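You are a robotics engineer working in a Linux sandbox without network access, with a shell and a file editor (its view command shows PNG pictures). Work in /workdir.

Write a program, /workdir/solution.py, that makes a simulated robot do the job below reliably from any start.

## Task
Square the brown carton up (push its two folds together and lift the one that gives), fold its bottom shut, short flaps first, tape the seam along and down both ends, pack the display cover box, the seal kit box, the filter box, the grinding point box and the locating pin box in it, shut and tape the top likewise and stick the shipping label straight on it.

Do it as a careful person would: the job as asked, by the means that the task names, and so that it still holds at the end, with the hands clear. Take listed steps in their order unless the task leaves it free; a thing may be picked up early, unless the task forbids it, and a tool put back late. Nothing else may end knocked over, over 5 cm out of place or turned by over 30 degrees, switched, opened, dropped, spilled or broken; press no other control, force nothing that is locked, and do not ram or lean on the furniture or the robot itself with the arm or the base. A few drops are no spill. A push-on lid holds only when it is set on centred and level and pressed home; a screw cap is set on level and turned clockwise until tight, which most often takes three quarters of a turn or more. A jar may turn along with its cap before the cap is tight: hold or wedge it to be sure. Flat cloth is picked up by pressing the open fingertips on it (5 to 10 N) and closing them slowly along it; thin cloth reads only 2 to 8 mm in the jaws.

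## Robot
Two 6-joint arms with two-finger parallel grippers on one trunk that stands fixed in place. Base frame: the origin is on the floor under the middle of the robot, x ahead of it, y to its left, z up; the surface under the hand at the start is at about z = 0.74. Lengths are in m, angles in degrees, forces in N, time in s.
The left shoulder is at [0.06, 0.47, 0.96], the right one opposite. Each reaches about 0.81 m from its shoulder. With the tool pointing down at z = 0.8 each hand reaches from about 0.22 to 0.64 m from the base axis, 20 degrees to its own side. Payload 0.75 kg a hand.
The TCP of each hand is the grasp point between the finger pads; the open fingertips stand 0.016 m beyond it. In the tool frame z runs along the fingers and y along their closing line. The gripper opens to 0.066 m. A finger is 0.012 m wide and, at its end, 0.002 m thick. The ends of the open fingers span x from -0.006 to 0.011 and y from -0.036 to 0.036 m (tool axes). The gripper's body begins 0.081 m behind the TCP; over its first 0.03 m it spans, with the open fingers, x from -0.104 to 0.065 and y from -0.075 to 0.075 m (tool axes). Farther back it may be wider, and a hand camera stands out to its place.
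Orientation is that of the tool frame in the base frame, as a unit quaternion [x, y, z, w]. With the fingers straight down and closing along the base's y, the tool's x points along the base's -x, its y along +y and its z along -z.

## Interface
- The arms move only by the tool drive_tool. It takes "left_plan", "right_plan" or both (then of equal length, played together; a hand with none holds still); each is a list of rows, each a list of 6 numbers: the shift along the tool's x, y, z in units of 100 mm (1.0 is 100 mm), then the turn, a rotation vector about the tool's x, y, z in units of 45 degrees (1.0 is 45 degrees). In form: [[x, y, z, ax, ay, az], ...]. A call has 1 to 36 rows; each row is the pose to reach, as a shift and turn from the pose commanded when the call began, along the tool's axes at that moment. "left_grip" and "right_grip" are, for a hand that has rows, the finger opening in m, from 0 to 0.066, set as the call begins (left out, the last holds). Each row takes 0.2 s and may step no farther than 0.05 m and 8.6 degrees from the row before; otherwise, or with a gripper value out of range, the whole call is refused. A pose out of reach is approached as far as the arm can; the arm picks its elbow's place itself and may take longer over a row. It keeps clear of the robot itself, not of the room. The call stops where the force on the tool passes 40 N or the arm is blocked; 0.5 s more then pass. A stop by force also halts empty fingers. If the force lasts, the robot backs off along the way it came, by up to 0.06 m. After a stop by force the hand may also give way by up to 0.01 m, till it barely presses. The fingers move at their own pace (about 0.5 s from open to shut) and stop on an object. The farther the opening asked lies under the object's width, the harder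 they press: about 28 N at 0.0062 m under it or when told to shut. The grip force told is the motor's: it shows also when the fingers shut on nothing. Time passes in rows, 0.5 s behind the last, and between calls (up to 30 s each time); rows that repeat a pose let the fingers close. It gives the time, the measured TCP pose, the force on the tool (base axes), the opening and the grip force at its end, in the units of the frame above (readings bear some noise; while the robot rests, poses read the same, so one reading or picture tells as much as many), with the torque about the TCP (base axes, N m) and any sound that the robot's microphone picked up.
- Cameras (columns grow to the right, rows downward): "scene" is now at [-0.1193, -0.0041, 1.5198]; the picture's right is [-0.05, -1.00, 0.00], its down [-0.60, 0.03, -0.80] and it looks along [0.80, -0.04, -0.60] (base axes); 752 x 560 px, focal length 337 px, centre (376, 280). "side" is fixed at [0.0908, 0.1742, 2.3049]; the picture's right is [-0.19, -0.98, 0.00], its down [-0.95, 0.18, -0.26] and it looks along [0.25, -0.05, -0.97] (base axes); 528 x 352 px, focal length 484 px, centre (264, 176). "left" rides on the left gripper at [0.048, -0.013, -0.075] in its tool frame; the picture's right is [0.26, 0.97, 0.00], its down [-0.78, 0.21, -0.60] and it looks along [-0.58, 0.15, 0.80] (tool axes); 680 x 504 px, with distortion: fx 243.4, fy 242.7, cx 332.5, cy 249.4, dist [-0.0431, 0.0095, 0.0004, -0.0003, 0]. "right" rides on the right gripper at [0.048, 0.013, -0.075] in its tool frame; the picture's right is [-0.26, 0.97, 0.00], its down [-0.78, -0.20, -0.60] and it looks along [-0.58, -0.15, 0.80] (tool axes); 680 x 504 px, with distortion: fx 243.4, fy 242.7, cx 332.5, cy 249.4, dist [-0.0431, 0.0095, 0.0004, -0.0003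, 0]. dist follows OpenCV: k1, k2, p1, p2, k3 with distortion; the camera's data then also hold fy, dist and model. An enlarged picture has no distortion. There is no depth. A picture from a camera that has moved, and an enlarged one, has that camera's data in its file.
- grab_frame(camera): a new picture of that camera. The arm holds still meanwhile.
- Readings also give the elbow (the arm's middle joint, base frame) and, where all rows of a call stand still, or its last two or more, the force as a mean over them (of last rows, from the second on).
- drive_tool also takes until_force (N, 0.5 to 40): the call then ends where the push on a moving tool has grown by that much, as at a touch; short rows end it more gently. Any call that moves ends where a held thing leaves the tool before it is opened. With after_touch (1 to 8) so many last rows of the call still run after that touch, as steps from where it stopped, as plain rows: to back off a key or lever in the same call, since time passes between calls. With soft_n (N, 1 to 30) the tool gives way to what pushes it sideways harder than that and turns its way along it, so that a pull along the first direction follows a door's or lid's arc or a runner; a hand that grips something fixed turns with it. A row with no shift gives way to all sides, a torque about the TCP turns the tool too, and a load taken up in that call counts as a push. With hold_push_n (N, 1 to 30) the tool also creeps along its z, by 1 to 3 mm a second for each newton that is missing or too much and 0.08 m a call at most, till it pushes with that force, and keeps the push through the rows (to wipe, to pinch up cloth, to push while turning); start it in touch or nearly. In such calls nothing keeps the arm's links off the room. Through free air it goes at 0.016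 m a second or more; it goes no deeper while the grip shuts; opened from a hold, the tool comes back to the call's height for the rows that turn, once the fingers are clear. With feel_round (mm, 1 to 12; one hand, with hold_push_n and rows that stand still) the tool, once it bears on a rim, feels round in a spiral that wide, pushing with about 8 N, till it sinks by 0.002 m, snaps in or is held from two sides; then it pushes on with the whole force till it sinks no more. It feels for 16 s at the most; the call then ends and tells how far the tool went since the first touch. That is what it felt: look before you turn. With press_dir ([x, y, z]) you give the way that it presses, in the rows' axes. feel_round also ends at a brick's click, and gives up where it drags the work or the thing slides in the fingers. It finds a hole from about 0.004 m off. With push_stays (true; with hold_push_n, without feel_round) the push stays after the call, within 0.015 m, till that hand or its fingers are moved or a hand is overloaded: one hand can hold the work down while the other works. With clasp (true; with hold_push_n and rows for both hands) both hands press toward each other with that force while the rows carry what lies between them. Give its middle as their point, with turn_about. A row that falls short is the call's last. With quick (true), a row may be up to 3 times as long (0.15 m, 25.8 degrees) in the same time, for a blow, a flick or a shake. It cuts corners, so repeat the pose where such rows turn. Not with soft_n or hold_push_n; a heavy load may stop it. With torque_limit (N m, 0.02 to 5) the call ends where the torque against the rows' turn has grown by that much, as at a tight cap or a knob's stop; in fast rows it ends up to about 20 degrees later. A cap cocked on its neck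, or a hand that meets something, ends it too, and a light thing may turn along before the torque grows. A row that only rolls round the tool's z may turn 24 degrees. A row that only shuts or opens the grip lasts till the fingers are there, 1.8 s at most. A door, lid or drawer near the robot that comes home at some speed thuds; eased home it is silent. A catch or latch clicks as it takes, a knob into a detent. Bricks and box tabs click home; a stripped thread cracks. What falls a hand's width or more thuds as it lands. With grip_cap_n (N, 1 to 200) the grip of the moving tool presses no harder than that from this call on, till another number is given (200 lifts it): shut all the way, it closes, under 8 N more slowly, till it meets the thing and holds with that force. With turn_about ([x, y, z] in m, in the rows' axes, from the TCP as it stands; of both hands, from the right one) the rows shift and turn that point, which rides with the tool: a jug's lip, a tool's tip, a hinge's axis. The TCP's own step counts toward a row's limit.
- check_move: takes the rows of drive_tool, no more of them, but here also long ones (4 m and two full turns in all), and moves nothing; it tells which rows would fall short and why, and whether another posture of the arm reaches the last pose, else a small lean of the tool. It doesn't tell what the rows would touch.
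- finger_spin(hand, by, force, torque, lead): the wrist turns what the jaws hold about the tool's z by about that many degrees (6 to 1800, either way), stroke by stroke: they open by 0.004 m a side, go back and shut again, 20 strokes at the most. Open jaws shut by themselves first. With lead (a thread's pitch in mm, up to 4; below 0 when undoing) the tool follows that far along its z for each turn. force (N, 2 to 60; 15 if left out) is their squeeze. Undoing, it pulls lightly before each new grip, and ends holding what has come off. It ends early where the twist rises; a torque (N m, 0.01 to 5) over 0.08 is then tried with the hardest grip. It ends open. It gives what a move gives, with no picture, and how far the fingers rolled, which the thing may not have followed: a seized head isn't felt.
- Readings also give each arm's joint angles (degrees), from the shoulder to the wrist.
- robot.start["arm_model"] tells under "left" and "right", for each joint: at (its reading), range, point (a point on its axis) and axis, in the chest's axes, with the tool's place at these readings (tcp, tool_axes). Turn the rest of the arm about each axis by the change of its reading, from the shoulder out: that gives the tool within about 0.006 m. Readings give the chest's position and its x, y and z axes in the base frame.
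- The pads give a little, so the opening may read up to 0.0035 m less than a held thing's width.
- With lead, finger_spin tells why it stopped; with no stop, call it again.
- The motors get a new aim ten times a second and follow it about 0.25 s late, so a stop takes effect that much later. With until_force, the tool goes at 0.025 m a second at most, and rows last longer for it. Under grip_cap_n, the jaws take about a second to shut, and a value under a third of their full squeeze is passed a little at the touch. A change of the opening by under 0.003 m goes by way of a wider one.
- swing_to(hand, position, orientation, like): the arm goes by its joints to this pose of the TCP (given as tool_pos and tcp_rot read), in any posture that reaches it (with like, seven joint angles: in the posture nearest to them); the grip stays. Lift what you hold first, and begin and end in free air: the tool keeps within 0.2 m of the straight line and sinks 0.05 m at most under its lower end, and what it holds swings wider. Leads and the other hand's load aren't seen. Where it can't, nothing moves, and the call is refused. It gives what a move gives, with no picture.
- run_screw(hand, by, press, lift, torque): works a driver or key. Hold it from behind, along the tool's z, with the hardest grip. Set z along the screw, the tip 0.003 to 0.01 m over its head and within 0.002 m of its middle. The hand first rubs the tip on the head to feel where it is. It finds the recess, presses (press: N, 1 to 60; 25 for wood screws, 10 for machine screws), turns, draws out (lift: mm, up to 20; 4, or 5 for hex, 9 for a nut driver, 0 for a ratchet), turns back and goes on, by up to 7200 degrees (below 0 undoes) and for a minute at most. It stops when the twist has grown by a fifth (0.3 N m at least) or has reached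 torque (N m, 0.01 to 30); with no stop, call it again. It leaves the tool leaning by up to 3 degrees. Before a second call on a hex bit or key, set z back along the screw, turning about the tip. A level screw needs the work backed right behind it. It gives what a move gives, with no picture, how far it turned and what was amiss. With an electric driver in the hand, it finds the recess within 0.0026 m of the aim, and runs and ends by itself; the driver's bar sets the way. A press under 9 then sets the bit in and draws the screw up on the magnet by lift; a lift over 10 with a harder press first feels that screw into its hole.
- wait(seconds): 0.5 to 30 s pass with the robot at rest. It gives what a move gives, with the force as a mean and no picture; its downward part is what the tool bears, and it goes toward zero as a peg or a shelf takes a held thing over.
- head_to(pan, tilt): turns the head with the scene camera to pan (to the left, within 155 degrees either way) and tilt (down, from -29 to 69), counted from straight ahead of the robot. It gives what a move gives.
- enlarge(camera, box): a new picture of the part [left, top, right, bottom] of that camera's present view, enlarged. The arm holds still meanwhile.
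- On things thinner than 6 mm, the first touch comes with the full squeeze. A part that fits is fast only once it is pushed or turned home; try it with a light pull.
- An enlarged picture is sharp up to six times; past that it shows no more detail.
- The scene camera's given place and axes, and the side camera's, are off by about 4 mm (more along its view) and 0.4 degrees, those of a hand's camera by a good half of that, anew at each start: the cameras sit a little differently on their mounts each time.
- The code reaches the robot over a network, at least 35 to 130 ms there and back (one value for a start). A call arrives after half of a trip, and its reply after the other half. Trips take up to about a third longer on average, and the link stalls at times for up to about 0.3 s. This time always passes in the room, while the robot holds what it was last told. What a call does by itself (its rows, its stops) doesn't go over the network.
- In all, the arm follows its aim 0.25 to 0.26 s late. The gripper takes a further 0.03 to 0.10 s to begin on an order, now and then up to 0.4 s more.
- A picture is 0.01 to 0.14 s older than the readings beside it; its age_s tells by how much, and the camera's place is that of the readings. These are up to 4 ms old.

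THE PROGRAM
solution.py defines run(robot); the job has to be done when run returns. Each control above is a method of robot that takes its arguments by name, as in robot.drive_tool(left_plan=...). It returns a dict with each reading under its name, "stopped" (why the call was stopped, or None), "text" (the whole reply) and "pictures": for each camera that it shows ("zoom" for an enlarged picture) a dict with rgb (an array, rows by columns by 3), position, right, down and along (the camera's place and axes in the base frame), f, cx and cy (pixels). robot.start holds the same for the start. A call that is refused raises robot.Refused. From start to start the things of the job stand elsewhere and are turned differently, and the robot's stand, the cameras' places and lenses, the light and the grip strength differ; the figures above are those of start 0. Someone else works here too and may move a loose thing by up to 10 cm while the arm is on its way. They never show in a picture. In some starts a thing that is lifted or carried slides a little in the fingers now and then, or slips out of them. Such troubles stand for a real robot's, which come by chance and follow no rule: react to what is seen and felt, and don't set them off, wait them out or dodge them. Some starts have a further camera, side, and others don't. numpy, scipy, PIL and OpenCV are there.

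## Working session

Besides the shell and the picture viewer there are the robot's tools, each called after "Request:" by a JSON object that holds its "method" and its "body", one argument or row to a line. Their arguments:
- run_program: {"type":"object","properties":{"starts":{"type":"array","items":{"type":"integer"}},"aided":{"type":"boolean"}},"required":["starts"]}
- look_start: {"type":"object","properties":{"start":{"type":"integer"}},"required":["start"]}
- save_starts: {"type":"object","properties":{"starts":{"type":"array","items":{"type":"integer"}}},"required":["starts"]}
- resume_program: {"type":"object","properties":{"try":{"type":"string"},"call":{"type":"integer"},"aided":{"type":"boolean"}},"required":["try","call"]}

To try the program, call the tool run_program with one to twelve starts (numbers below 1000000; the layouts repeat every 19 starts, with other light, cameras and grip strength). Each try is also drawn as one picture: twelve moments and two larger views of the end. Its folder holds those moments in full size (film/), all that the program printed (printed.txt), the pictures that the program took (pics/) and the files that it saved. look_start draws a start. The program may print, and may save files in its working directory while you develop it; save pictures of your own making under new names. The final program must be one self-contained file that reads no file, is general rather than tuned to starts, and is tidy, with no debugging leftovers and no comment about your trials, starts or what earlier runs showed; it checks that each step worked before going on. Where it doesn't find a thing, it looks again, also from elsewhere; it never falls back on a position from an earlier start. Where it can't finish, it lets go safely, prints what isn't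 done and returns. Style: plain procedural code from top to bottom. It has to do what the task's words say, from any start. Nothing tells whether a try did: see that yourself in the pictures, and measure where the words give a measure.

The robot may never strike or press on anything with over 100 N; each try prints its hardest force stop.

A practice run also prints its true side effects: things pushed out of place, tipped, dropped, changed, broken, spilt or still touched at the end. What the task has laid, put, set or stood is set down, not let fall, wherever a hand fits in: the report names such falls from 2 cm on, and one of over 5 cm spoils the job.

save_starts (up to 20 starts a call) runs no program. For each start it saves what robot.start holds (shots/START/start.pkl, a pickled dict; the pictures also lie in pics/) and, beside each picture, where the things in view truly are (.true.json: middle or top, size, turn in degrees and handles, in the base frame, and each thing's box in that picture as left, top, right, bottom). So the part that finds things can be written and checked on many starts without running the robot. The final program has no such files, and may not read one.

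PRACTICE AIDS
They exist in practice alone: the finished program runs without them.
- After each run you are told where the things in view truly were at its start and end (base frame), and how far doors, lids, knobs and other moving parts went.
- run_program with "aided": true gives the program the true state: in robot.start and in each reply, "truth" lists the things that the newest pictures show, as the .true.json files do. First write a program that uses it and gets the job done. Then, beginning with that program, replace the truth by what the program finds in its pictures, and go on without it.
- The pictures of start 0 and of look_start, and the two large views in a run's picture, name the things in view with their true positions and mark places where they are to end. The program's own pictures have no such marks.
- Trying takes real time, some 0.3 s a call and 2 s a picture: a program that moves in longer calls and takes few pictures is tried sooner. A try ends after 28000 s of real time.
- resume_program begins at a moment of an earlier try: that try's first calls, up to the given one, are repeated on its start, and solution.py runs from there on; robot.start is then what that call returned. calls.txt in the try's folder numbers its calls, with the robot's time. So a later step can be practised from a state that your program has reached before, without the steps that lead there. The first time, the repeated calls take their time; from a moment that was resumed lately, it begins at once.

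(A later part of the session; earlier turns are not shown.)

```bash
cd /workdir; cat src/c_see.py
```

```text
# ---------------------------------------------------------------- seeing
# A shape is a function from rows of parameters to edges (row, edge, end, xyz) and panels (row, panel, corner, xyz).

def project(picture, points):
    rays = np.asarray(points) - picture["position"]
    sideways = np.stack([rays @ picture["right"], rays @ picture["down"]], axis=-1)
    return vec(picture["cx"], picture["cy"]) + picture["f"] * sideways / np.maximum(rays @ picture["along"], 0.01)[..., None]


def on_plane(picture, pixels, height):
    """The points at that height which the pixels show."""
    sideways = (np.asarray(pixels, float) + 0.5 - vec(picture["cx"], picture["cy"])) / picture["f"]
    rays = picture["along"] + sideways @ np.array([picture["right"], picture["down"]])
    return picture["position"] + rays * ((height - picture["position"][2]) / rays[..., 2:])


def displaced(picture, shift, turn):
    axes = turn @ np.column_stack([picture["right"], picture["down"], picture["along"]])
    return dict(picture, position=picture["position"] + shift, right=axes[:, 0], down=axes[:, 1], along=axes[:, 2])


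def remounted(picture, error):
    """The picture with its camera shifted and turned by error, which is in the camera's axes."""
    axes = np.column_stack([picture["right"], picture["down"], picture["along"]])
    return displaced(picture, axes @ error[:3], Rotation.from_rotvec(axes @ error[3:], degrees=True).as_matrix())


def overview():
    picture = remounted(call("grab_frame", camera="scene")["pictures"]["scene"], state["camera error"])
    state["view"] = dict(picture, rgb=None, size=vec(*picture["rgb"].shape[1::-1]))
    return picture


def enlarged(camera, box):
    return call("enlarge", camera=camera, box=np.round(box).astype(int).tolist())["pictures"]["zoom"]


def look_at(point, radius):
    """An enlarged scene picture of that much room round a point."""
    view, size = state["view"], state["view"]["size"]
    half = min(view["f"] * radius / ((point - view["position"]) @ view["along"]), size[1] / 2) * size / size[1]
    middle = np.clip(project(view, point), half, size - half)
    return remounted(enlarged("scene", np.r_[middle - half, middle + half]), state["camera error"])


def hand_view(hand, part):
    """A part of a hand camera's view, given in shares of its size, free of distortion."""
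    picture = enlarged(hand, vec(*part) * np.tile(state["picture size"][hand], 2))
    read, true = read_pose(hand), measured(hand)
    turn = true[1] @ read[1].T
    return displaced(picture, true[0] + turn @ (picture["position"] - read[0]) - picture["position"], turn)


def colours(picture):
    """Hue in degrees from -60 to 300, saturation and brightness."""
    hue, saturation, value = cv2.split(cv2.cvtColor(cv2.GaussianBlur(np.float32(picture["rgb"] / 255), (0, 0), 1), cv2.COLOR_RGB2HSV))
    return (hue + 60) % 360 - 60, saturation, value


def arm_pixels(picture):
    _, saturation, value = colours(picture)
    grey = (saturation * value < 0.07) & (value < 0.6)
    return ndimage.binary_dilation(ndimage.binary_opening(grey, iterations=4), iterations=6)


def painted(picture, paint):
    hue, saturation, value = colours(picture)
    if paint == "white":
        return (saturation < 0.2) & (value > 0.5)
    low, high, least = {"red": (-20, 14, 0.4), "wood": (22, 42, 0.25), "tape": (22, 40, 0.68), "yellow": (40, 65, 0.6),
                        "green": (110, 165, 0.3), "blue": (205, 240, 0.4)}[paint]
    return (hue > low) & (hue < high) & (saturation > least) & (value > 0.12)


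def blobs(mask, least):
    """The pixels (column, row) of each patch of a mask, largest first; thin gaps are bridged."""
    labels, count = ndimage.label(ndimage.binary_dilation(mask))
    found = [np.argwhere((labels[window] == i + 1) & mask[window])[:, ::-1] + (window[1].start, window[0].start)
             for i, window in enumerate(ndimage.find_objects(labels))]
    return sorted((pixels for pixels in found if len(pixels) >= least), key=len, reverse=True)


def edge_field(picture, ignore=None, faint=0.05):
    """Per pixel, a complex number: how clear an edge is, at twice the angle of its normal."""
    light = cv2.GaussianBlur(np.log(np.float32(picture["rgb"]) + 20), (0, 0), 1.3)
    light = light + 1.5 * (light - light.mean(axis=2, keepdims=True))
    slope = cv2.Sobel(light, -1, 1, 0, scale=1 / 8) + 1j * cv2.Sobel(light, -1, 0, 1, scale=1 / 8)
    field = (slope ** 2).mean(axis=2)
    strength = np.sqrt(abs(field)) + 1e-6
    field = field / (strength * (strength + faint))
    return field if ignore is None else field * ~ignore


def spread_along(ends, count=10):
    share = ((np.arange(count) + 0.5) / count)[:, None]
    return ends[..., :1, :] * (1 - share) + ends[..., 1:, :] * share


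def in_sight(eye, points, panels):
    """Which points no panel hides; the panels are parallelograms."""
    corner, u, v = panels[:, 0], panels[:, 1] - panels[:, 0], panels[:, 3] - panels[:, 0]
    to_panel = np.linalg.inv(np.stack([u, v, np.cross(u, v)], axis=-1))
    start = np.einsum("pij,pj->pi", to_panel, eye - corner)
    way = np.einsum("pij,...j->...pi", to_panel, points - eye)
    share = -start[:, 2] / (way[..., 2] + 1e-12)
    hit = start[:, :2] + share[..., None] * way[..., :2]
    return ~((share > 0) & (share < 0.993) & (abs(hit - 0.5) < 0.499).all(axis=-1)).any(axis=-1)


def edge_support(picture, field, edges):
    """How well the picture shows each piece of each edge, and the pieces' lengths in pixels."""
    ends = project(picture, edges)
    way = (ends[..., 1, :] - ends[..., 0, :]) @ np.array([1, 1j])
    pixels = np.float32(spread_along(ends) - 0.5)
    found = cv2.remap(field, pixels.reshape(len(ends), -1, 2), None, cv2.INTER_LINEAR).reshape(pixels.shape)
    twice = -(way / (abs(way) + 1e-9)) ** 2
    return found[..., 0] * twice.real[..., None] + found[..., 1] * twice.imag[..., None], abs(way)[..., None]


def fit(picture, field, shape, guess, spread, blurs=(7, 3.5, 1.8), rows=240, rounds=22):
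    """The parameters, within spread of the guess, at which a shape's edges match the picture; and how well."""
    guess, spread, random = np.asarray(guess, float), np.asarray(spread, float), np.random.default_rng(0)
    crowd, best = random.uniform(-1, 1, (rows, len(guess))), np.zeros(len(guess))
    for blur in blurs:
        blurred = cv2.GaussianBlur(np.float32(np.dstack([field.real, field.imag])), (0, 0), blur)
        edges, panels = shape((guess + best * spread)[None])
        shown = (abs(spread_along(project(picture, edges)) / field.shape[::-1] - 0.5) < 0.5).all(axis=-1)
        weights = edge_support(picture, blurred, edges)[1] * in_sight(picture["position"], spread_along(edges[0]), panels[0]) * shown

        def merit(rows):
            support = edge_support(picture, blurred, shape(guess + rows * spread)[0])[0]
            return (support * weights).sum(axis=(1, 2)) / weights.sum() - 0.004 * (rows ** 2).sum(axis=1)

        crowd = np.clip(crowd + random.normal(0, 0.01 * blur, crowd.shape), -1, 1)
        merits = merit(crowd)
        for _ in range(rounds):
            leader = crowd[random.choice(np.argsort(-merits)[:rows // 8], rows)]
            pull, mix = random.uniform(0.3, 1, (2, rows, 1))
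            trial = crowd + pull * (leader - crowd) + 0.6 * mix * (random.permutation(crowd) - random.permutation(crowd))
            trial = np.clip(np.where(random.random(crowd.shape) < 0.85, trial, crowd), -1, 1)
            tried = merit(trial)
            crowd[tried > merits], merits = trial[tried > merits], np.maximum(tried, merits)
        best = crowd[merits.argmax()].copy()
    return guess + best * spread, merits.max()


def panel(middle, u, v):
    return np.stack([middle - u - v, middle + u - v, middle + u + v, middle - u + v], axis=-2)


def outlined(panels):
    panels = np.stack(panels, axis=1)
    return np.stack([panels, np.roll(panels, 1, axis=2)], axis=3).reshape(len(panels), -1, 2, 3), panels


def levels(degrees):
    return cos(degrees) * X + sin(degrees) * Y


# ---------------------------------------------------------------- getting ready

HEAD_POSES = ((0, 48), (18, 42), (-18, 54))
# Where each hand shows its shut fingertips to the scene camera: x, distance from the middle, z, azimuth, pitch.
SHOWINGS = ((0.32, 0.41, 0.9, 0, 90), (0.28, 0.38, 0.92, 60, 20), (0.26, 0.35, 0.98, 60, 40), (0.28, 0.12, 1.04, 120, 50),
            (0.37, 0.14, 0.92, 140, 50), (0.46, 0.12, 0.9, 90, 90), (0.46, 0.12, 0.9, 90, 50), (0.43, 0.13, 0.91, 30, 20),
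            (0.31, 0.33, 0.94, 0, 15))
ZERO_ERROR_SIZE, CAMERA_ERROR_SIZE = vec(1.5, 0.4, 0.3, 3.5, 1, 0), vec(0.003, 0.003, 0.006, 0.3, 0.3, 0.3)


def turn_head(pan, tilt):
    call("head_to", pan=pan, tilt=tilt)
    return overview()


def search(name, find):
    """What find returns, looking again from other head poses while that is None."""
    found = find()
    if found is None:
        for head in HEAD_POSES[1:]:
            turn_head(*head)
            found = find()
            if found is not None:
                break
        turn_head(*HEAD_POSES[0])
    if found is None:
        raise Trouble(f"the {name} is not to be seen")
    return found


def tip_pixel(picture, hand):
    """Where the picture shows the dark wedge of the shut fingers end, or None."""
    tip, (_, saturation, value), reach = fingertip(hand), colours(picture), 70
    dark = (value < 0.55 * np.percentile(value, 80)) & (saturation * value < 0.12)
    wedge = np.array([(x * thick, y * wide, -back) for back, thick, wide in ((0, 0.002, 0.001), (0.02, 0.007, 0.008))
                      for x in (-1, 1) for y in (-1, 1)])
    corners = project(picture, tip + wedge @ measured(hand)[1].T) - project(picture, tip)
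    behind, offsets = unit(corners[4:].mean(axis=0)), np.dstack(np.mgrid[-reach:reach + 1, -reach:reach + 1][::-1])
    near = offsets @ behind < (corners[4:] @ behind).min()
    inside = near & (cv2.fillConvexPoly(np.zeros(near.shape), cv2.convexHull(np.int32(np.round(corners + reach))), 1) > 0)
    halo = near & ndimage.binary_dilation(inside, iterations=9) & ~inside
    match = cv2.filter2D(np.float32(dark), -1, np.float32(inside / inside.sum() - halo / halo.sum()), borderType=cv2.BORDER_CONSTANT)
    _, best, _, pixel = cv2.minMaxLoc(match)
    if best < 0.65:
        return None
    pixels = np.argwhere(dark)[:, ::-1]
    pixels = pixels[np.linalg.norm(pixels - pixel, axis=1) < 18]
    return pixels[pixels @ behind < (pixels @ behind).min() + 4].mean(axis=0) + 0.5


def show_tip(hand, x, aside, z, azimuth, pitch):
    tip, ahead = vec(x, SIDE[hand] * aside, z), aim(-SIDE[hand] * azimuth, pitch)[:, 2]
    line = np.cross(ahead, tip - state["view"]["position"])
    swing(hand, min((tip_at(tip, frame(ahead, side * line)) for side in (-1, 1)), key=lambda each: abs(inverse(hand, each)[5])))


def calibrate():
    """Find the joints' zero errors and the scene camera's mounting error from where the fingertips are seen."""
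    sights = []
    move(left=wanted("left"), right=wanted("right"), left_grip=0, right_grip=0)
    for showing in SHOWINGS:
        for hand in HANDS:
            show_tip(hand, *showing)
        wait(0.5)
        for hand in HANDS:
            picture = look_at(fingertip(hand), 0.08)
            pixel = tip_pixel(picture, hand)
            if pixel is not None:
                sights.append((hand, joint_angles(hand), picture, pixel))

    def errors(row):
        return dict(zip(HANDS, row[:12].reshape(2, 6) * ZERO_ERROR_SIZE)), row[12:] * CAMERA_ERROR_SIZE

    def misses(row):
        zeros, camera = errors(row)
        for hand, q, picture, pixel in sights:
            tip = tip_of(forward(hand, q + zeros[hand]))
            yield (project(remounted(picture, camera), tip) - pixel) * np.linalg.norm(tip - picture["position"]) / picture["f"]

    def residuals(row, scale):
        return np.r_[np.ravel([miss / 0.0012 / np.sqrt(1 + np.linalg.norm(miss) / scale) for miss in misses(row)]), row]

    row = optimize.least_squares(residuals, np.zeros(18), args=(0.003,), max_nfev=12).x
    sights = [sight for sight, miss in zip(sights, misses(row)) if np.linalg.norm(miss) < 0.006]
    if min(sum(sight[0] == hand for sight in sights) for hand in HANDS) < 4:
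        raise Trouble("the fingertips are not to be seen")
    row = optimize.least_squares(residuals, row, args=(0.02,), max_nfev=8).x
    zeros, state["camera error"] = errors(row)
    note('calib', len(sights), zeros, state["camera error"], np.round(1000 * np.linalg.norm(list(misses(row)), axis=1), 1))
    for hand in HANDS:
        state[hand]["zero error"] = zeros[hand]


def get_ready():
    park()
    turn_head(*HEAD_POSES[0])
    calibrate()
    park()
    find_table(overview())


def find_table(picture):
    """The corners of the wooden top, as far as the picture shows it."""
    points = on_plane(picture, blobs(ndimage.binary_opening(painted(picture, "wood"), iterations=3), 1)[0], TABLE)
    state["table"] = cv2.boxPoints(cv2.minAreaRect(np.float32(points[points[:, 0] < 0.6, :2])))


def table_edge(y):
    """The x of the table's near edge."""
    near = state["table"][np.argsort(state["table"][:, 0])[:2]]
    return np.polyval(np.polyfit(near[:, 1], near[:, 0], 1), y)


def on_table(point):
    return table_edge(point[1]) - 0.03 < point[0] < 0.9 and state["table"][:, 1].min() < point[1] < state["table"][:, 1].max()


# ---------------------------------------------------------------- finding boxes and the label

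COMPASS = levels(np.arange(0, 360, 15)[:, None])[:, :2]
CORNERS = np.array([(x, y, z) for x in (-0.5, 0.5) for y in (-0.5, 0.5) for z in (0, 1)])


def fit_block(picture, pixels, size, floor):
    """The misfit in m, place and heading at which a block of that size best fills a patch of pixels."""
    extent = ((pixels + 0.5) @ COMPASS.T).max(axis=0) + 0.3
    start = on_plane(picture, (pixels.min(axis=0) + pixels.max(axis=0)) / 2, floor + size[2] / 2)
    scale = np.linalg.norm(start - picture["position"]) / picture["f"]

    def misfit(row):
        corners = vec(row[0], row[1], floor) + CORNERS * size @ rot(Z, 1000 * row[2]).T
        return ((project(picture, corners) @ COMPASS.T).max(axis=0) - extent) * scale

    fits = [optimize.least_squares(misfit, (start[0], start[1], yaw / 1000), loss="soft_l1", f_scale=0.001, max_nfev=25)
            for yaw in (0, 45, 90, 135)]
    best = min(fits, key=lambda result: result.cost)
    return abs(best.fun).mean(), vec(best.x[0], best.x[1], 0), level(1000 * best.x[2])


def blocks_in(picture, paint, size, floor):
    """The patches of that paint which may be a block of that size, the likeliest first: misfit, place and heading."""
    found = []
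    for pixels in blobs(ndimage.binary_opening(painted(picture, paint)), 30)[:25]:
        points = on_plane(picture, pixels, floor + size[2] / 2)
        if 0.6 < np.linalg.norm(np.ptp(points, axis=0)) / np.linalg.norm(size) < 2 and on_table(points.mean(axis=0)):
            found.append(fit_block(picture, pixels, size, floor))
    return sorted((each for each in found if each[0] < 0.012), key=lambda each: each[0])


# ---------------------------------------------------------------- finding the carton

def carton_panels(middle, along, across, up, upper_flaps, lower_flaps=True):
    """Walls and flaps; upper_flaps holds the angles of the far, near, left and right one."""
    long, short, panels = (LENGTH - CARD) / 2, (WIDTH - CARD) / 2, []
    sides = ((along, long, across, short, SHORT_FLAP), (-along, long, across, short, SHORT_FLAP),
             (across, short, along, long, LONG_FLAP), (-across, short, along, long, LONG_FLAP))
    for (out, away, side, half, flap), angle in zip(sides, upper_flaps):
        wall, way = middle + away * out, cos(angle) * up - sin(angle) * out
        panels += [panel(wall, half * side, HEIGHT / 2 * up),
                   panel(wall + (HEIGHT / 2 + flap - LONG_FLAP) * up + LONG_FLAP / 2 * way, (half - 0.002) * side, LONG_FLAP / 2 * way)]
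        if lower_flaps:
            panels.append(panel(wall - (HEIGHT + flap) / 2 * up, (half - 0.002) * side, flap / 2 * up))
    return panels


def flat_carton(rows):
    """Parameters as for lying_carton: the upper layer's outline, slots and creases."""
    x, y, yaw = rows.T[..., None]
    along = levels(yaw)
    middle, deep = x * X + y * Y + (TABLE + 0.008) * Z, np.cross(Z, along)
    spans = ((-0.036, 0.076), (0.152, 0.11))
    return outlined([panel(middle + ahead * along + away * deep, half * along, length * deep)
                     for ahead, half in spans for away, length in ((-0.089, 0.038), (0.089, 0.038))]
                    + [panel(middle + 0.075 * along, 0.187 * along, 0.05 * deep)])


def lying_carton(rows):
    """Parameters: the middle of the wall that it lies on, that wall's heading, and how far it is erected."""
    x, y, yaw, erected = rows.T[..., None]
    along = levels(yaw)
    across = cos(erected) * along + sin(erected) * Z
    middle = x * X + y * Y + (TABLE + CARD / 2) * Z + (WIDTH - CARD) / 2 * across
    return outlined(carton_panels(middle, along, across, np.cross(along, Z), (0, 0, 0, 0)))


def standing_carton(on_flaps):
    """Parameters: the middle, the heading, how far it is out of square, and the upper flaps' angles."""
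    def shape(rows):
        x, y, yaw, skew, *flaps = rows.T[..., None]
        middle = x * X + y * Y + (TABLE + HEIGHT / 2 + on_flaps * LONG_FLAP) * Z
        return outlined(carton_panels(middle, levels(yaw), levels(yaw + 90 + skew), Z + 0 * x, flaps, on_flaps))
    return shape


def match(shape, point, radius, guess, spread, least, carton=True):
    """Look at a point and fit a shape there; None if it does not match."""
    picture = look_at(point, radius)
    ignore = arm_pixels(picture) | (carton & ndimage.binary_dilation(painted(picture, "white"), iterations=6))
    found, merit = fit(picture, edge_field(picture, ignore), shape, guess, spread)
    note('match', found, round(merit, 3)); sketch(picture, shape, found)
    return found if merit > least else None


def find_slots(picture):
    """The flat carton's place and heading, roughly, from the two dark slots between its flaps."""
    grid = np.stack([*np.mgrid[0.1:0.8:0.002, -0.2:0.35:0.002], np.full((350, 275), TABLE + 0.008)], axis=-1)
    light = np.log(np.float32(picture["rgb"][..., 0]) + 20)
    dark = np.minimum(cv2.morphologyEx(light, cv2.MORPH_BLACKHAT, np.ones((1, 11))), 0.5) * ~painted(picture, "white")
    dark = cv2.remap(cv2.GaussianBlur(dark, (0, 0), 1.5), np.float32(project(picture, grid) - 0.5), None, cv2.INTER_LINEAR)
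    found = []
    for yaw in range(-124, -55, 2):
        def seen(spots):
            steps = np.round(np.outer(spots, level(yaw + 90)[:2]) / 0.002).astype(int)
            return np.mean([np.roll(dark, -step, axis=(0, 1)) for step in steps], axis=0)
        slot, between = np.linspace(0.055, 0.115, 9), np.linspace(-0.04, 0.04, 9)
        merit = np.minimum(seen(slot), seen(-slot)) - 0.7 * seen(between)
        found.append((merit.max(), *(grid.reshape(-1, 3)[merit.argmax()] - 0.041 * level(yaw))[:2], yaw))
    note('slots', np.round(max(found), 3))
    return max(found)[1:]


def find_flat_carton():
    rough = find_slots(look_at(vec(0.42, 0.05, TABLE), 0.3))
    middle = vec(*rough[:2], TABLE) + WIDTH / 2 * level(rough[2])
    found = match(flat_carton, middle, 0.2, rough, (0.012, 0.008, 3), 0.15)
    return None if found is None else (vec(*found[:2], 0), level(found[2]))


def find_lying_carton(middle, along):
    """The middle and heading of the wall that it lies on, and how far it is erected; or None."""
    for erected, spread, least in ((92, (0.03, 0.045, 10, 9), 0.24), (70, (0.07, 0.11, 18, 60), 0.2)):
        found = match(lying_carton, middle + (TABLE + 0.06) * Z, 0.24, (*middle[:2], heading(along), erected), spread, least)
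        if found is not None:
            return vec(*found[:2], 0), level(found[2]), found[3]
    return None


def find_carton(flaps, centre=None, along=None, leeway=25):
    """Look at the standing carton and note its middle and heading. Returns the angles of the upper flaps."""
    centre, along = state["carton"] if centre is None else (centre, along)
    shape, point = standing_carton(state["bottom up"]), centre + (top_height() - 0.03) * Z

    def find():
        for radius, place, turn, least in ((0.19, 0.025, 12, 0.165), (0.28, 0.12, 35, 0.18)):
            found = match(shape, point, radius, (*centre[:2], heading(along), 0, *flaps), (place, place, turn, 10, *[leeway] * 4), least)
            if found is not None:
                return found
        return None

    found = search("carton", find)
    state["carton"] = vec(*found[:2], 0), level(found[2] + found[3] / 3)
    return found[4:]


def top_height():
    return TABLE + HEIGHT + state["bottom up"] * LONG_FLAP


# ---------------------------------------------------------------- finding the tape gun
# Gun axes: u from the handle to the roller, v toward the roll's side, w along the roller.

ROLL, ROLL_RADIUS, CORE_RADIUS, TAPE_WIDTH = vec(0.127, 0.022, 0), 0.054, 0.0375, 0.048
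ROLLER, ROLLER_RADIUS = vec(0.232, -0.037, 0), 0.012
GUN_HEIGHT = TABLE + 0.029              # of its middle plane as it lies


def gun_outline(eye):
    """Edges and hiding panels of the gun in its own frame, as seen from eye."""
    edges, panels, face = [], [], TAPE_WIDTH / 2 * Z

    def arc(centre, radius, middle, sweep, count):
        points = centre + radius * levels(middle + np.linspace(-sweep, sweep, count + 1)[:, None])
        edges.extend(zip(points[:-1], points[1:]))
        return points

    for centre, radius, end, count in ((ROLL, ROLL_RADIUS, face, 12), (ROLLER, ROLLER_RADIUS, 1.1 * face, 5)):
        facing = heading(eye - centre)
        rim = arc(centre - face, radius, facing, 87, count)
        arc(centre + end, radius, facing, *((180, 2 * count) if eye[2] > end[2] else (87, count)))
        edges += [(point, point + 2 * face) for point in rim[[0, -1]]]
        panels.append(panel(centre, 0.95 * radius * level(facing + 90), face))
        panels += [panel(centre + face, 0.93 * radius * level(turn), 0.25 * radius * level(turn + 90)) for turn in range(0, 180, 30)]
    arc(ROLL + face, CORE_RADIUS, 0, 180, 24)
    edges += [(vec(u, v, w), vec(u + 0.028, v, w)) for u in (-0.06, -0.032, -0.004, 0.024) for v in (-0.0115, 0.0115) for w in (-0.015, 0.015)
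              if (v * (eye[1] - v) > 0) != (w * (eye[2] - w) > 0)]
    leaves, meets = ROLL + ROLL_RADIUS * level(27), ROLLER - ROLLER_RADIUS * level(27)
    edges += [(leaves + side * face, meets + side * face) for side in (-1, 1)]
    panels.append(panel((leaves + meets) / 2, (meets - leaves) / 2, 0.95 * face))
    return np.array(edges), np.array(panels)


def gun_at(picture, origin, axes, pivot, basis=np.eye(3), hiding=np.zeros((0, 4, 3))):
    """Parameters, in the axes of basis: a shift, and a turn about pivot (a point of the gun) in degrees."""
    edges, panels = gun_outline(axes.T @ (picture["position"] - origin))

    def shape(rows):
        turns = Rotation.from_rotvec(rows[:, 3:] @ basis.T, degrees=True).as_matrix() @ axes
        places = (origin + axes @ pivot + rows[:, :3] @ basis.T)[:, None, None]
        moved = [places + (points - pivot) @ turns.transpose(0, 2, 1)[:, None] for points in (edges, panels)]
        return moved[0], np.concatenate([moved[1], np.broadcast_to(hiding, (len(rows), *hiding.shape))], axis=1)
    return shape
```

```bash
cd /workdir; cat src/d_square.py src/d_turn.py src/e_flaps.py; cat mk.sh dev/t1.py dev/chk.py
```

```text
# ---------------------------------------------------------------- squaring up

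FORK = 0.03                             # the right hand's opening round the fold that gives
HINGE_HEIGHT = 0.0087                   # of that fold in the flat carton


def at_folds(middle, along, erected, stance, force=0.0, gap=0.0, rise=0.0):
    """The left fingertips at the fold that stays down and the right hand's outer one at the fold that rises."""
    away, wall = np.cross(Z, along), cos(erected) * along + sin(erected) * Z
    aside, leans = stance
    middle = middle + aside * away + TABLE * Z
    low = middle - (LENGTH / 2 + gap) * along + np.interp(erected, (17, 36, 60), (0.001, 0.004, 0.006)) * Z
    corner = middle + (LENGTH / 2 - CARD) * along + (CARD + rise) * Z + (0.15 + gap) * wall
    push = force * (unit(low - corner) if erected < 85 else -wall)
    left, right = (rot(along, lean * np.interp(erected, (45, 82), (1, 0))) @ rot(away, np.interp(erected, (20, 82), tilts)) @ frame(-Z, -along)
                   for lean, tilts in zip(leans, ((-29, -35), (20, 30))))
    return {"left": tip_at(low, left, -push - np.interp(erected, (17, 26), (2, 0)) * Z * (force > 0)),
            "right": tip_at(corner + FORK / 2 * right[:, 1], right, push)}


def choose_stance(middle, along):
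    """Where along the folds to push and how to lean each hand, so that both keep clear of other things."""
    def cost(hand, aside, lean):
        target = at_folds(middle, along, 2, (aside, (lean, lean)), gap=0.012)[hand]
        room = clearance(target, hull(FORK * (hand == "right")), blocks)
        return (abs(lean) / 10 + 50 * abs(aside) + 1000 * max(0.02 - room, 0) + max(28 - inverse(hand, target)[4], 0) / 2
                + 200 * max(wrist_reach(hand, target) - REACH, 0))

    blocks, stances = obstacles(), []
    for aside in (0, -0.015, 0.015, -0.03, 0.03):
        best = [min((cost(hand, aside, lean), lean) for lean in range(-30, 31, 5)) for hand in HANDS]
        stances.append((best[0][0] + best[1][0], (aside, (best[0][1], best[1][1]))))
    note('stance', min(stances))
    return min(stances)[1]


def crack_open(middle, along, stance, rise):
    """Push the flat carton's folds together and lift the right one. It gives only if pushed right at its hinges.

    Returns by how much the fingertips came together."""
    def span():
        return np.linalg.norm(fingertip("left") - fingertip("right"))

    apart = at_folds(middle, along, 2, stance, gap=0.011)
    come_down(raised(apart, 0.012), 0.1, right_grip=FORK)
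    move(left=shifted(apart["left"], -0.002 * Z), right=shifted(apart["right"], -(HINGE_HEIGHT + 0.002) * Z), step=0.004)
    rise += fingertip("right")[2] - (tip_of(apart["right"])[2] - HINGE_HEIGHT) - 0.0017; rep('table'); note('rise', rise)
    move(left=shifted(measured("left"), 0.002 * Z), right=at_folds(middle, along, 2, stance, gap=0.007, rise=rise)["right"], step=0.006)
    settle(*HANDS, tolerance=0.0005); rep('hinge')
    middle = middle + 0.007 * along
    move(left=[shifted(wanted("left"), 0.018 * along), shifted(wanted("left"), 0.022 * along, 4 * along)], step=0.005); rep('touch')
    move_both([at_folds(middle, along, 2, stance, 8, rise=rise)], step=0.005)
    flat = span(); rep('pinch')
    for angle, force in ((12, 8), (14, 13), (17, 18), (26, 16), (36, 12)):
        move_both([at_folds(middle, along, angle, stance, force)], step=0.012); note(angle, round(1000 * (flat - span())))
        if flat - span() > 0.03:
            break
    closed = flat - span()
    if not 0.01 < closed < 0.03:
        move_both([at_folds(middle, along, 6, stance, 5 * (closed < 0.03)), raised(apart, 0.006), raised(apart, 0.1)], step=0.015)
    return closed


def erect(middle, along, stance):
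    """Raise the right fold further and bend the carton past square, so that it springs back to square."""
    end = work_place(-0.005)

    def at(angle, force):
        share = np.interp(angle, (36, 82), (0, 1))
        return at_folds(middle + share * (end - middle), unit(along + share ** 2 * (-Y - along)), angle, stance, force)

    move_both([at(angle, force) for angle, force in ((45, 8), (55, 7), (65, 6), (75, 6), (82, 6))], step=0.015); rep(82)
    move(right=at(85, 6)["right"], step=0.015)
    move(left=[shifted(wanted("left"), vec(0, 0.02, 0.03)), shifted(wanted("left"), vec(0, 0.1, 0.2))])
    move(right=[at(angle, 6)["right"] for angle in (95, 105, 115, 125, 133)], step=0.015); see(133)
    wait(12)
    move(right=[at(angle, force)["right"] for angle, force in ((120, 4), (105, 3), (88, 2))], step=0.02); see(88)
    shift("right", 0.08 * (Z - Y))
    return end - 0.03 * Y


def square_up():
    rise = 0.0
    for _ in range(6):
        middle, along = search("carton", find_flat_carton)
        stance = choose_stance(middle, along)
        closed = crack_open(middle, along, stance, rise)
        if 0.01 < closed < 0.03:
            break
        rise += 0.0013 if closed < 0.03 else -0.002
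        park()
    else:
        raise Trouble("the carton does not open")
    middle, along, erected = find_lying_carton(erect(middle + 0.007 * along, along, stance), -Y); cart()
    state["carton"] = middle, along


# ---------------------------------------------------------------- turning the carton between both hands

CLAMP_OPENING, CLAMP_FORCE = 0.03, 10


def clamp(centre, across, half, line, lift, force=0.0, gap=0.0):
    """Both hands' open fingertips on opposite walls, set in a row along line, wrists raised by lift."""
    poses = {}
    for hand in HANDS:
        inward = -SIDE[hand] * across
        axes = frame(inward, SIDE[hand] * line)
        axes = axes @ rot(Y, lift)
        lead = max(edge * axes[:, 0] @ inward for edge in (-0.004, 0.004))
        poses[hand] = tip_at(centre - inward * (half + lead + gap), axes, force * inward)
    return poses


def take_between(hold):
    """Come down on both sides and close in; hold gives the poses for a force and a gap."""
    apart = hold(0, 0.025)
    for hand in HANDS:
        swing(hand, shifted(apart[hand], 0.1 * Z))
    move_both([apart], left_grip=CLAMP_OPENING, right_grip=CLAMP_OPENING)
    settle(*HANDS)
    return move_both([hold(0, 0), hold(CLAMP_FORCE, 0)], step=0.008)


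def release_between(hold):
    move_both([hold(0, 0), hold(0, 0.03)], step=0.01)
    move_both([{hand: shifted(wanted(hand), 0.14 * Z + 0.04 * SIDE[hand] * Y) for hand in HANDS}])


def work_place(y):
    """Where the carton is taped: as near as the table's edge allows."""
    return vec(np.clip(table_edge(y) + 0.105, 0.38, 0.44), y, 0)


def stand_bottom_up():
    """From lying on a long wall to standing on its open top flaps."""
    def hold(place, along, angle, force, gap=0.0):
        return clamp(place, -along, LENGTH / 2, rot(-along, angle) @ np.cross(Z, along), 30 * cos(angle), force, gap)

    (middle, along), goal, off_middle = state["carton"], work_place(0), 0.005
    start = middle + (TABLE + WIDTH / 2) * Z - off_middle * np.cross(Z, along)
    end = goal + (TABLE + LONG_FLAP + HEIGHT / 2 + off_middle) * Z
    take_between(lambda force, gap: hold(start, along, 0, force, gap)); see('clamped')
    move_both([hold(start + 0.04 * Z, along, 0, CLAMP_FORCE)]
              + [hold(end + 0.05 * Z, -Y, angle, CLAMP_FORCE) for angle in range(0, 91, 10)], step=0.02); see('turned')
    move_both([hold(end - 0.003 * Z, -Y, 90, CLAMP_FORCE)], step=0.008)
    release_between(lambda force, gap: hold(end - 0.003 * Z, -Y, 90, force, gap))
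    state["bottom up"] = True
    find_carton((0, 0, 0, 0), goal, -Y); cart()


def turn_by_flap(goal, goal_along):
    """Slide the carton round by its upright right flap."""
    centre, along = state["carton"]
    across = np.cross(Z, along)
    start = tip_at(centre - (WIDTH - CARD) / 2 * across + (top_height() + 0.035) * Z, rot(across, 15) @ frame(-Z, across))
    swing("right", shifted(start, 0.08 * Z))
    move(right=start, right_grip=0.045)
    settle("right")
    grip("right", 0)
    turn = wrap(heading(goal_along) - heading(along))
    move(right=[turned(start, centre, rot(Z, share * turn), share * (goal - centre)) for share in np.linspace(0, 1, 9)[1:]], step=0.02, turn=5)
    settle("right"); rep('yawed', 'right')
    grip("right", 0.045)
    shift("right", 0.08 * Z)
    state["carton"] = goal, goal_along


def turn_over(goal, goal_along):
    """From standing on its open top flaps to standing on its taped bottom."""
    def hold(place, along, angle, force, gap=0.0):
        across = np.cross(Z, along)
        return clamp(place, across, WIDTH / 2, rot(across, 20 - angle) @ -along, -30 * cos(angle), force, gap)

    (centre, along), off_middle = state["carton"], 0.018
    start, end = centre + (TABLE + LONG_FLAP + HEIGHT / 2 - off_middle) * Z, goal + (TABLE + HEIGHT / 2 + off_middle) * Z
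    air = (centre + goal) / 2 + (TABLE + 0.19) * Z
    take_between(lambda force, gap: hold(start, along, 0, force, gap)); see('clamped')
    move_both([hold(start + 0.04 * Z, along, 0, CLAMP_FORCE)]
              + [hold(air, level(-5), angle, CLAMP_FORCE) for angle in range(0, 181, 10)]
              + [hold(end + 0.03 * Z, goal_along, 180, CLAMP_FORCE)], step=0.02); see('over')
    move_both([hold(end - 0.003 * Z, goal_along, 180, CLAMP_FORCE)], step=0.006)
    release_between(lambda force, gap: hold(end - 0.003 * Z, goal_along, 180, force, gap))
    state["bottom up"] = False
    find_carton((0, 0, 0, 0), goal, goal_along); cart()


# ---------------------------------------------------------------- flaps
# A flap's angle is 0 upright, 90 shut, and below 0 opened outward.

FLAP_FORCE = 2.8                        # what a crease resists with, at the fingertips


def flap_point(hinge, out, angle, radius, clearance):
    """A point at radius along a flap, by clearance off its outer face."""
    return hinge + radius * (cos(angle) * Z - sin(angle) * out) + clearance * (cos(angle) * out + sin(angle) * Z)


def leaning(out, tilt, line):
    """Fingers down, closing along line, with the wrist tilted toward out."""
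    return rot(np.cross(Z, out), tilt) @ frame(-Z, line)


def on_flaps(middle, out, half, angle, radius, clearance, tilts, force=0.0, swerve=(0, 0)):
    """Both hands' shut fingertips at two opposite flaps; out points to the left hand's, middle lies between the hinges."""
    poses = {}
    for hand, tilt, turn in zip(HANDS, np.broadcast_to(tilts, 2), swerve):
        outward = SIDE[hand] * out
        hinge = middle + outward * (half - CARD / 2)
        way = rot(Z, turn) @ outward
        axes = leaning(way, tilt, easy_line(hand, hinge, way))
        push = -force * (cos(angle) * outward + sin(angle) * Z)
        poses[hand] = within_reach(hand, tip_at(flap_point(hinge, outward, angle, radius, clearance), axes, push))
    return poses


def raised(poses, by):
    return {hand: within_reach(hand, shifted(target, by * Z)) for hand, target in poses.items()}


def come_down(poses, height, left_grip=0.0, right_grip=0.0):
    for hand in HANDS:
        swing(hand, raised(poses, height)[hand])
    move_both([poses], left_grip=left_grip, right_grip=right_grip)
    settle(*HANDS)


def fold_short_flaps(centre, along, top, tilts):
    """Bend both far in, so that they spring back to about level."""
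    middle = centre + (top - 1.5 * CARD) * Z

    def at(angle, clearance=0.004, force=FLAP_FORCE):
        tilt = [np.interp(angle, [0, 60, 155], [start, start - 5, 8]) for start in tilts]
        return on_flaps(middle + np.interp(angle, [0, 60, 100], [0.004, 0.006, 0.002]) * Z, -along, LENGTH / 2, angle,
                        np.interp(angle, [60, 90, 155], [0.05, 0.047, 0.044]), clearance, tilt, force)

    come_down(at(0, 0.035, 0), 0.07)
    move_both([at(0, force=0), at(20), at(40)], step=0.012)
    settle(*HANDS)
    move_both([at(60), at(80)], step=0.012)
    settle(*HANDS)
    move_both([at(angle) for angle in (100, 115, 130, 145, 158)], step=0.012); see('155')
    wait(15)
    move_both([at(angle, force=0) for angle in (130, 100, 70)] + [raised(at(70, force=0), 0.1)])


def spread_long_flaps(centre, along):
    middle = centre + (TABLE + HEIGHT - CARD / 2) * Z

    def at(angle, clearance=-0.006):
        return on_flaps(middle, np.cross(Z, along), WIDTH / 2, angle, 0.055, clearance, np.interp(angle, [-60, 0], [15, 32]))

    come_down(at(0, -0.035), 0.08)
    move_both([at(angle) for angle in range(0, -121, -15)], step=0.015)
    wait(3)
    move_both([at(angle) for angle in (-90, -60, -40)] + [raised(at(-40), 0.1)])


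def fold_long_flaps(centre, along, top, start):
    """Shut both from the angle start, and leave the left hand pressing on both."""
    across = np.cross(Z, along)
    middle = centre + (top - CARD / 2) * Z

    def at(angle, radius=0.05, force=FLAP_FORCE):
        return on_flaps(middle + np.interp(angle, [-60, 0, 90], [0, 0.006, 0]) * Z, across, WIDTH / 2, angle, radius, 0.0055, 45,
                        force, (10, 40))

    come_down(at(start - 35, 0.09 if start else 0.06, 0), 0.09)
    move_both([at(angle) for angle in np.linspace(start, 90, 2 + int(90 - start) // 15)] + [at(90, force=7)], step=0.015); see('90')
    axes, point = aim(heading(along) - 35, 63), centre + top * Z - 0.075 * along
    move(left=[shifted(at(90)["left"], 0.008 * Z), tip_at(point + 0.025 * across + 0.014 * Z, axes)], step=0.015)
    move(left=[tip_at(point + 0.014 * Z, axes), tip_at(point + 0.003 * Z, axes, -14 * Z)], left_grip=0.066, step=0.008)
    move(right=[shifted(at(90)["right"], 0.03 * Z), shifted(at(90)["right"], 0.1 * Z - 0.1 * Y)])
# mk.sh [run call]...
cd /workdir
: > /tmp/res.txt
while [ -n "$1" ]; do grep -m1 "^RESUME=($2," /workdir/runs/$1/states.txt | sed 's/^RESUME=\(.*\)$/RESUMES.append(\1)/' >> /tmp/res.txt; shift; shift; done
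wc -l < /tmp/res.txt
cat src/[a-z]_*.py src/dbg.py /tmp/res.txt dev/e.py > solution.py; python3 -m py_compile solution.py 2>&1 | cut -c1-200
import sys,time,glob; sys.path.insert(0,'/workdir/dev')
from util import load
exec(''.join(open(f).read() for f in sorted(glob.glob('/workdir/src/[a-z]_*.py'))))
np.set_printoptions(precision=4,suppress=True,linewidth=200)
from PIL import Image
def draw(pic,shape,p,col=(0,255,255),im=None):
    im=pic['rgb'].copy() if im is None else im
    e,q=shape(np.array([p],float)); P=spread_along(e[0],20); v=in_sight(pic['position'],P,q[0])
    for u in project(pic,P[v]): cv2.circle(im,(int(u[0]-0.5),int(u[1]-0.5)),0,col,-1)
    return im
def mont(ims,cols=3,s=0.8,out='/tmp/a.png'):
    ims=[cv2.resize(i,None,fx=s,fy=s,interpolation=cv2.INTER_AREA) for i in ims]; h=max(i.shape[0] for i in ims); w=max(i.shape[1] for i in ims)
    M=np.zeros((h*(-(-len(ims)//cols)),w*cols,3),np.uint8)
    for k,i in enumerate(ims): M[k//cols*h:k//cols*h+i.shape[0],k%cols*w:k%cols*w+i.shape[1]]=i
    Image.fromarray(M).save(out)
def L(run,n): return load(glob.glob('/workdir/runs/%03d_*/pics/%03d_*.png'%(run,n))[0])
import json
def truth(path):
    return {x['name']:x for x in json.load(open(path))['things']}
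def shot(i):
    T={}
    for c in ('side','left','right','scene'):
        for f in glob.glob(f'/workdir/shots/{i}/pics/000_{c}.true.json'): T.update(truth(f))
    return load(f'/workdir/shots/{i}/pics/000_scene.png'),T
import pickle
def data(d):
    out={}
    with open(d+'/data.pkl','rb') as f:
        while True:
            try: tag,pic,rd,tr=pickle.load(f)
            except EOFError: return out
            out[tag]=(pic,rd,{t['name']:t for t in tr or []})
def crop_look(pic,point,radius):
    "offline stand-in for look_at: enlarge part of a saved picture"
    size=vec(752,560); half=min(pic['f']*radius/((point-pic['position'])@pic['along']),280)*size/size[1]; mid=np.clip(project(pic,point),half,size-half); k=280/half[1]; o=mid-half
    M=np.array([[k,0,-(o[0]-0.5)*k-0.5],[0,k,-(o[1]-0.5)*k-0.5]])
    return dict(pic,rgb=cv2.warpAffine(pic['rgb'],M,(752,560),flags=cv2.INTER_CUBIC),f=pic['f']*k,cx=(pic['cx']-o[0])*k,cy=(pic['cy']-o[1])*k)
SKS=[]
def note(*a): pass
def sketch(pic,shape,p): SKS.append(draw(pic,shape,p))
import base64
def states(run):
    d=glob.glob('/workdir/runs/%s*'%run)[0]; S={}
    for l in open(d+'/states.txt'):
        n,b=eval(l[7:]); S[n]=b
    ns=[int(f[-8:-4]) for f in sorted(glob.glob(d+'/s0*.jpg'))]; Zs=sorted(glob.glob(d+'/pics/*_zoom.png'))[-len(ns):]
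    return {n:(pickle.loads(base64.b64decode(S[n-1])),z) for n,z in zip(ns,Zs)}
def gstate(*a): pass
import glob
src=''.join(open(f).read() for f in sorted(glob.glob('/workdir/src/[a-z]_*.py')))
exec(src)
np.set_printoptions(precision=3, suppress=True, linewidth=200)
A=vec
def chk(tag,hand,poses,like=None):
    Q=[];R=[]
    for p in poses:
        like=inverse(hand,p,like); Q.append(like); R.append(wrist_reach(hand,p))
    Q=np.array(Q); bad=(Q<JOINT_LOW).any() or (Q>JOINT_HIGH).any() or max(R)>0.59 or (len(Q)>1 and abs(np.diff(Q,axis=0)).max()>60)
    print(tag,hand[0],'BAD' if bad else 'ok ','reach %.3f..%.3f'%(min(R),max(R)),' '.join('%d..%d'%(a,b) for a,b in zip(Q.min(0),Q.max(0))))
```

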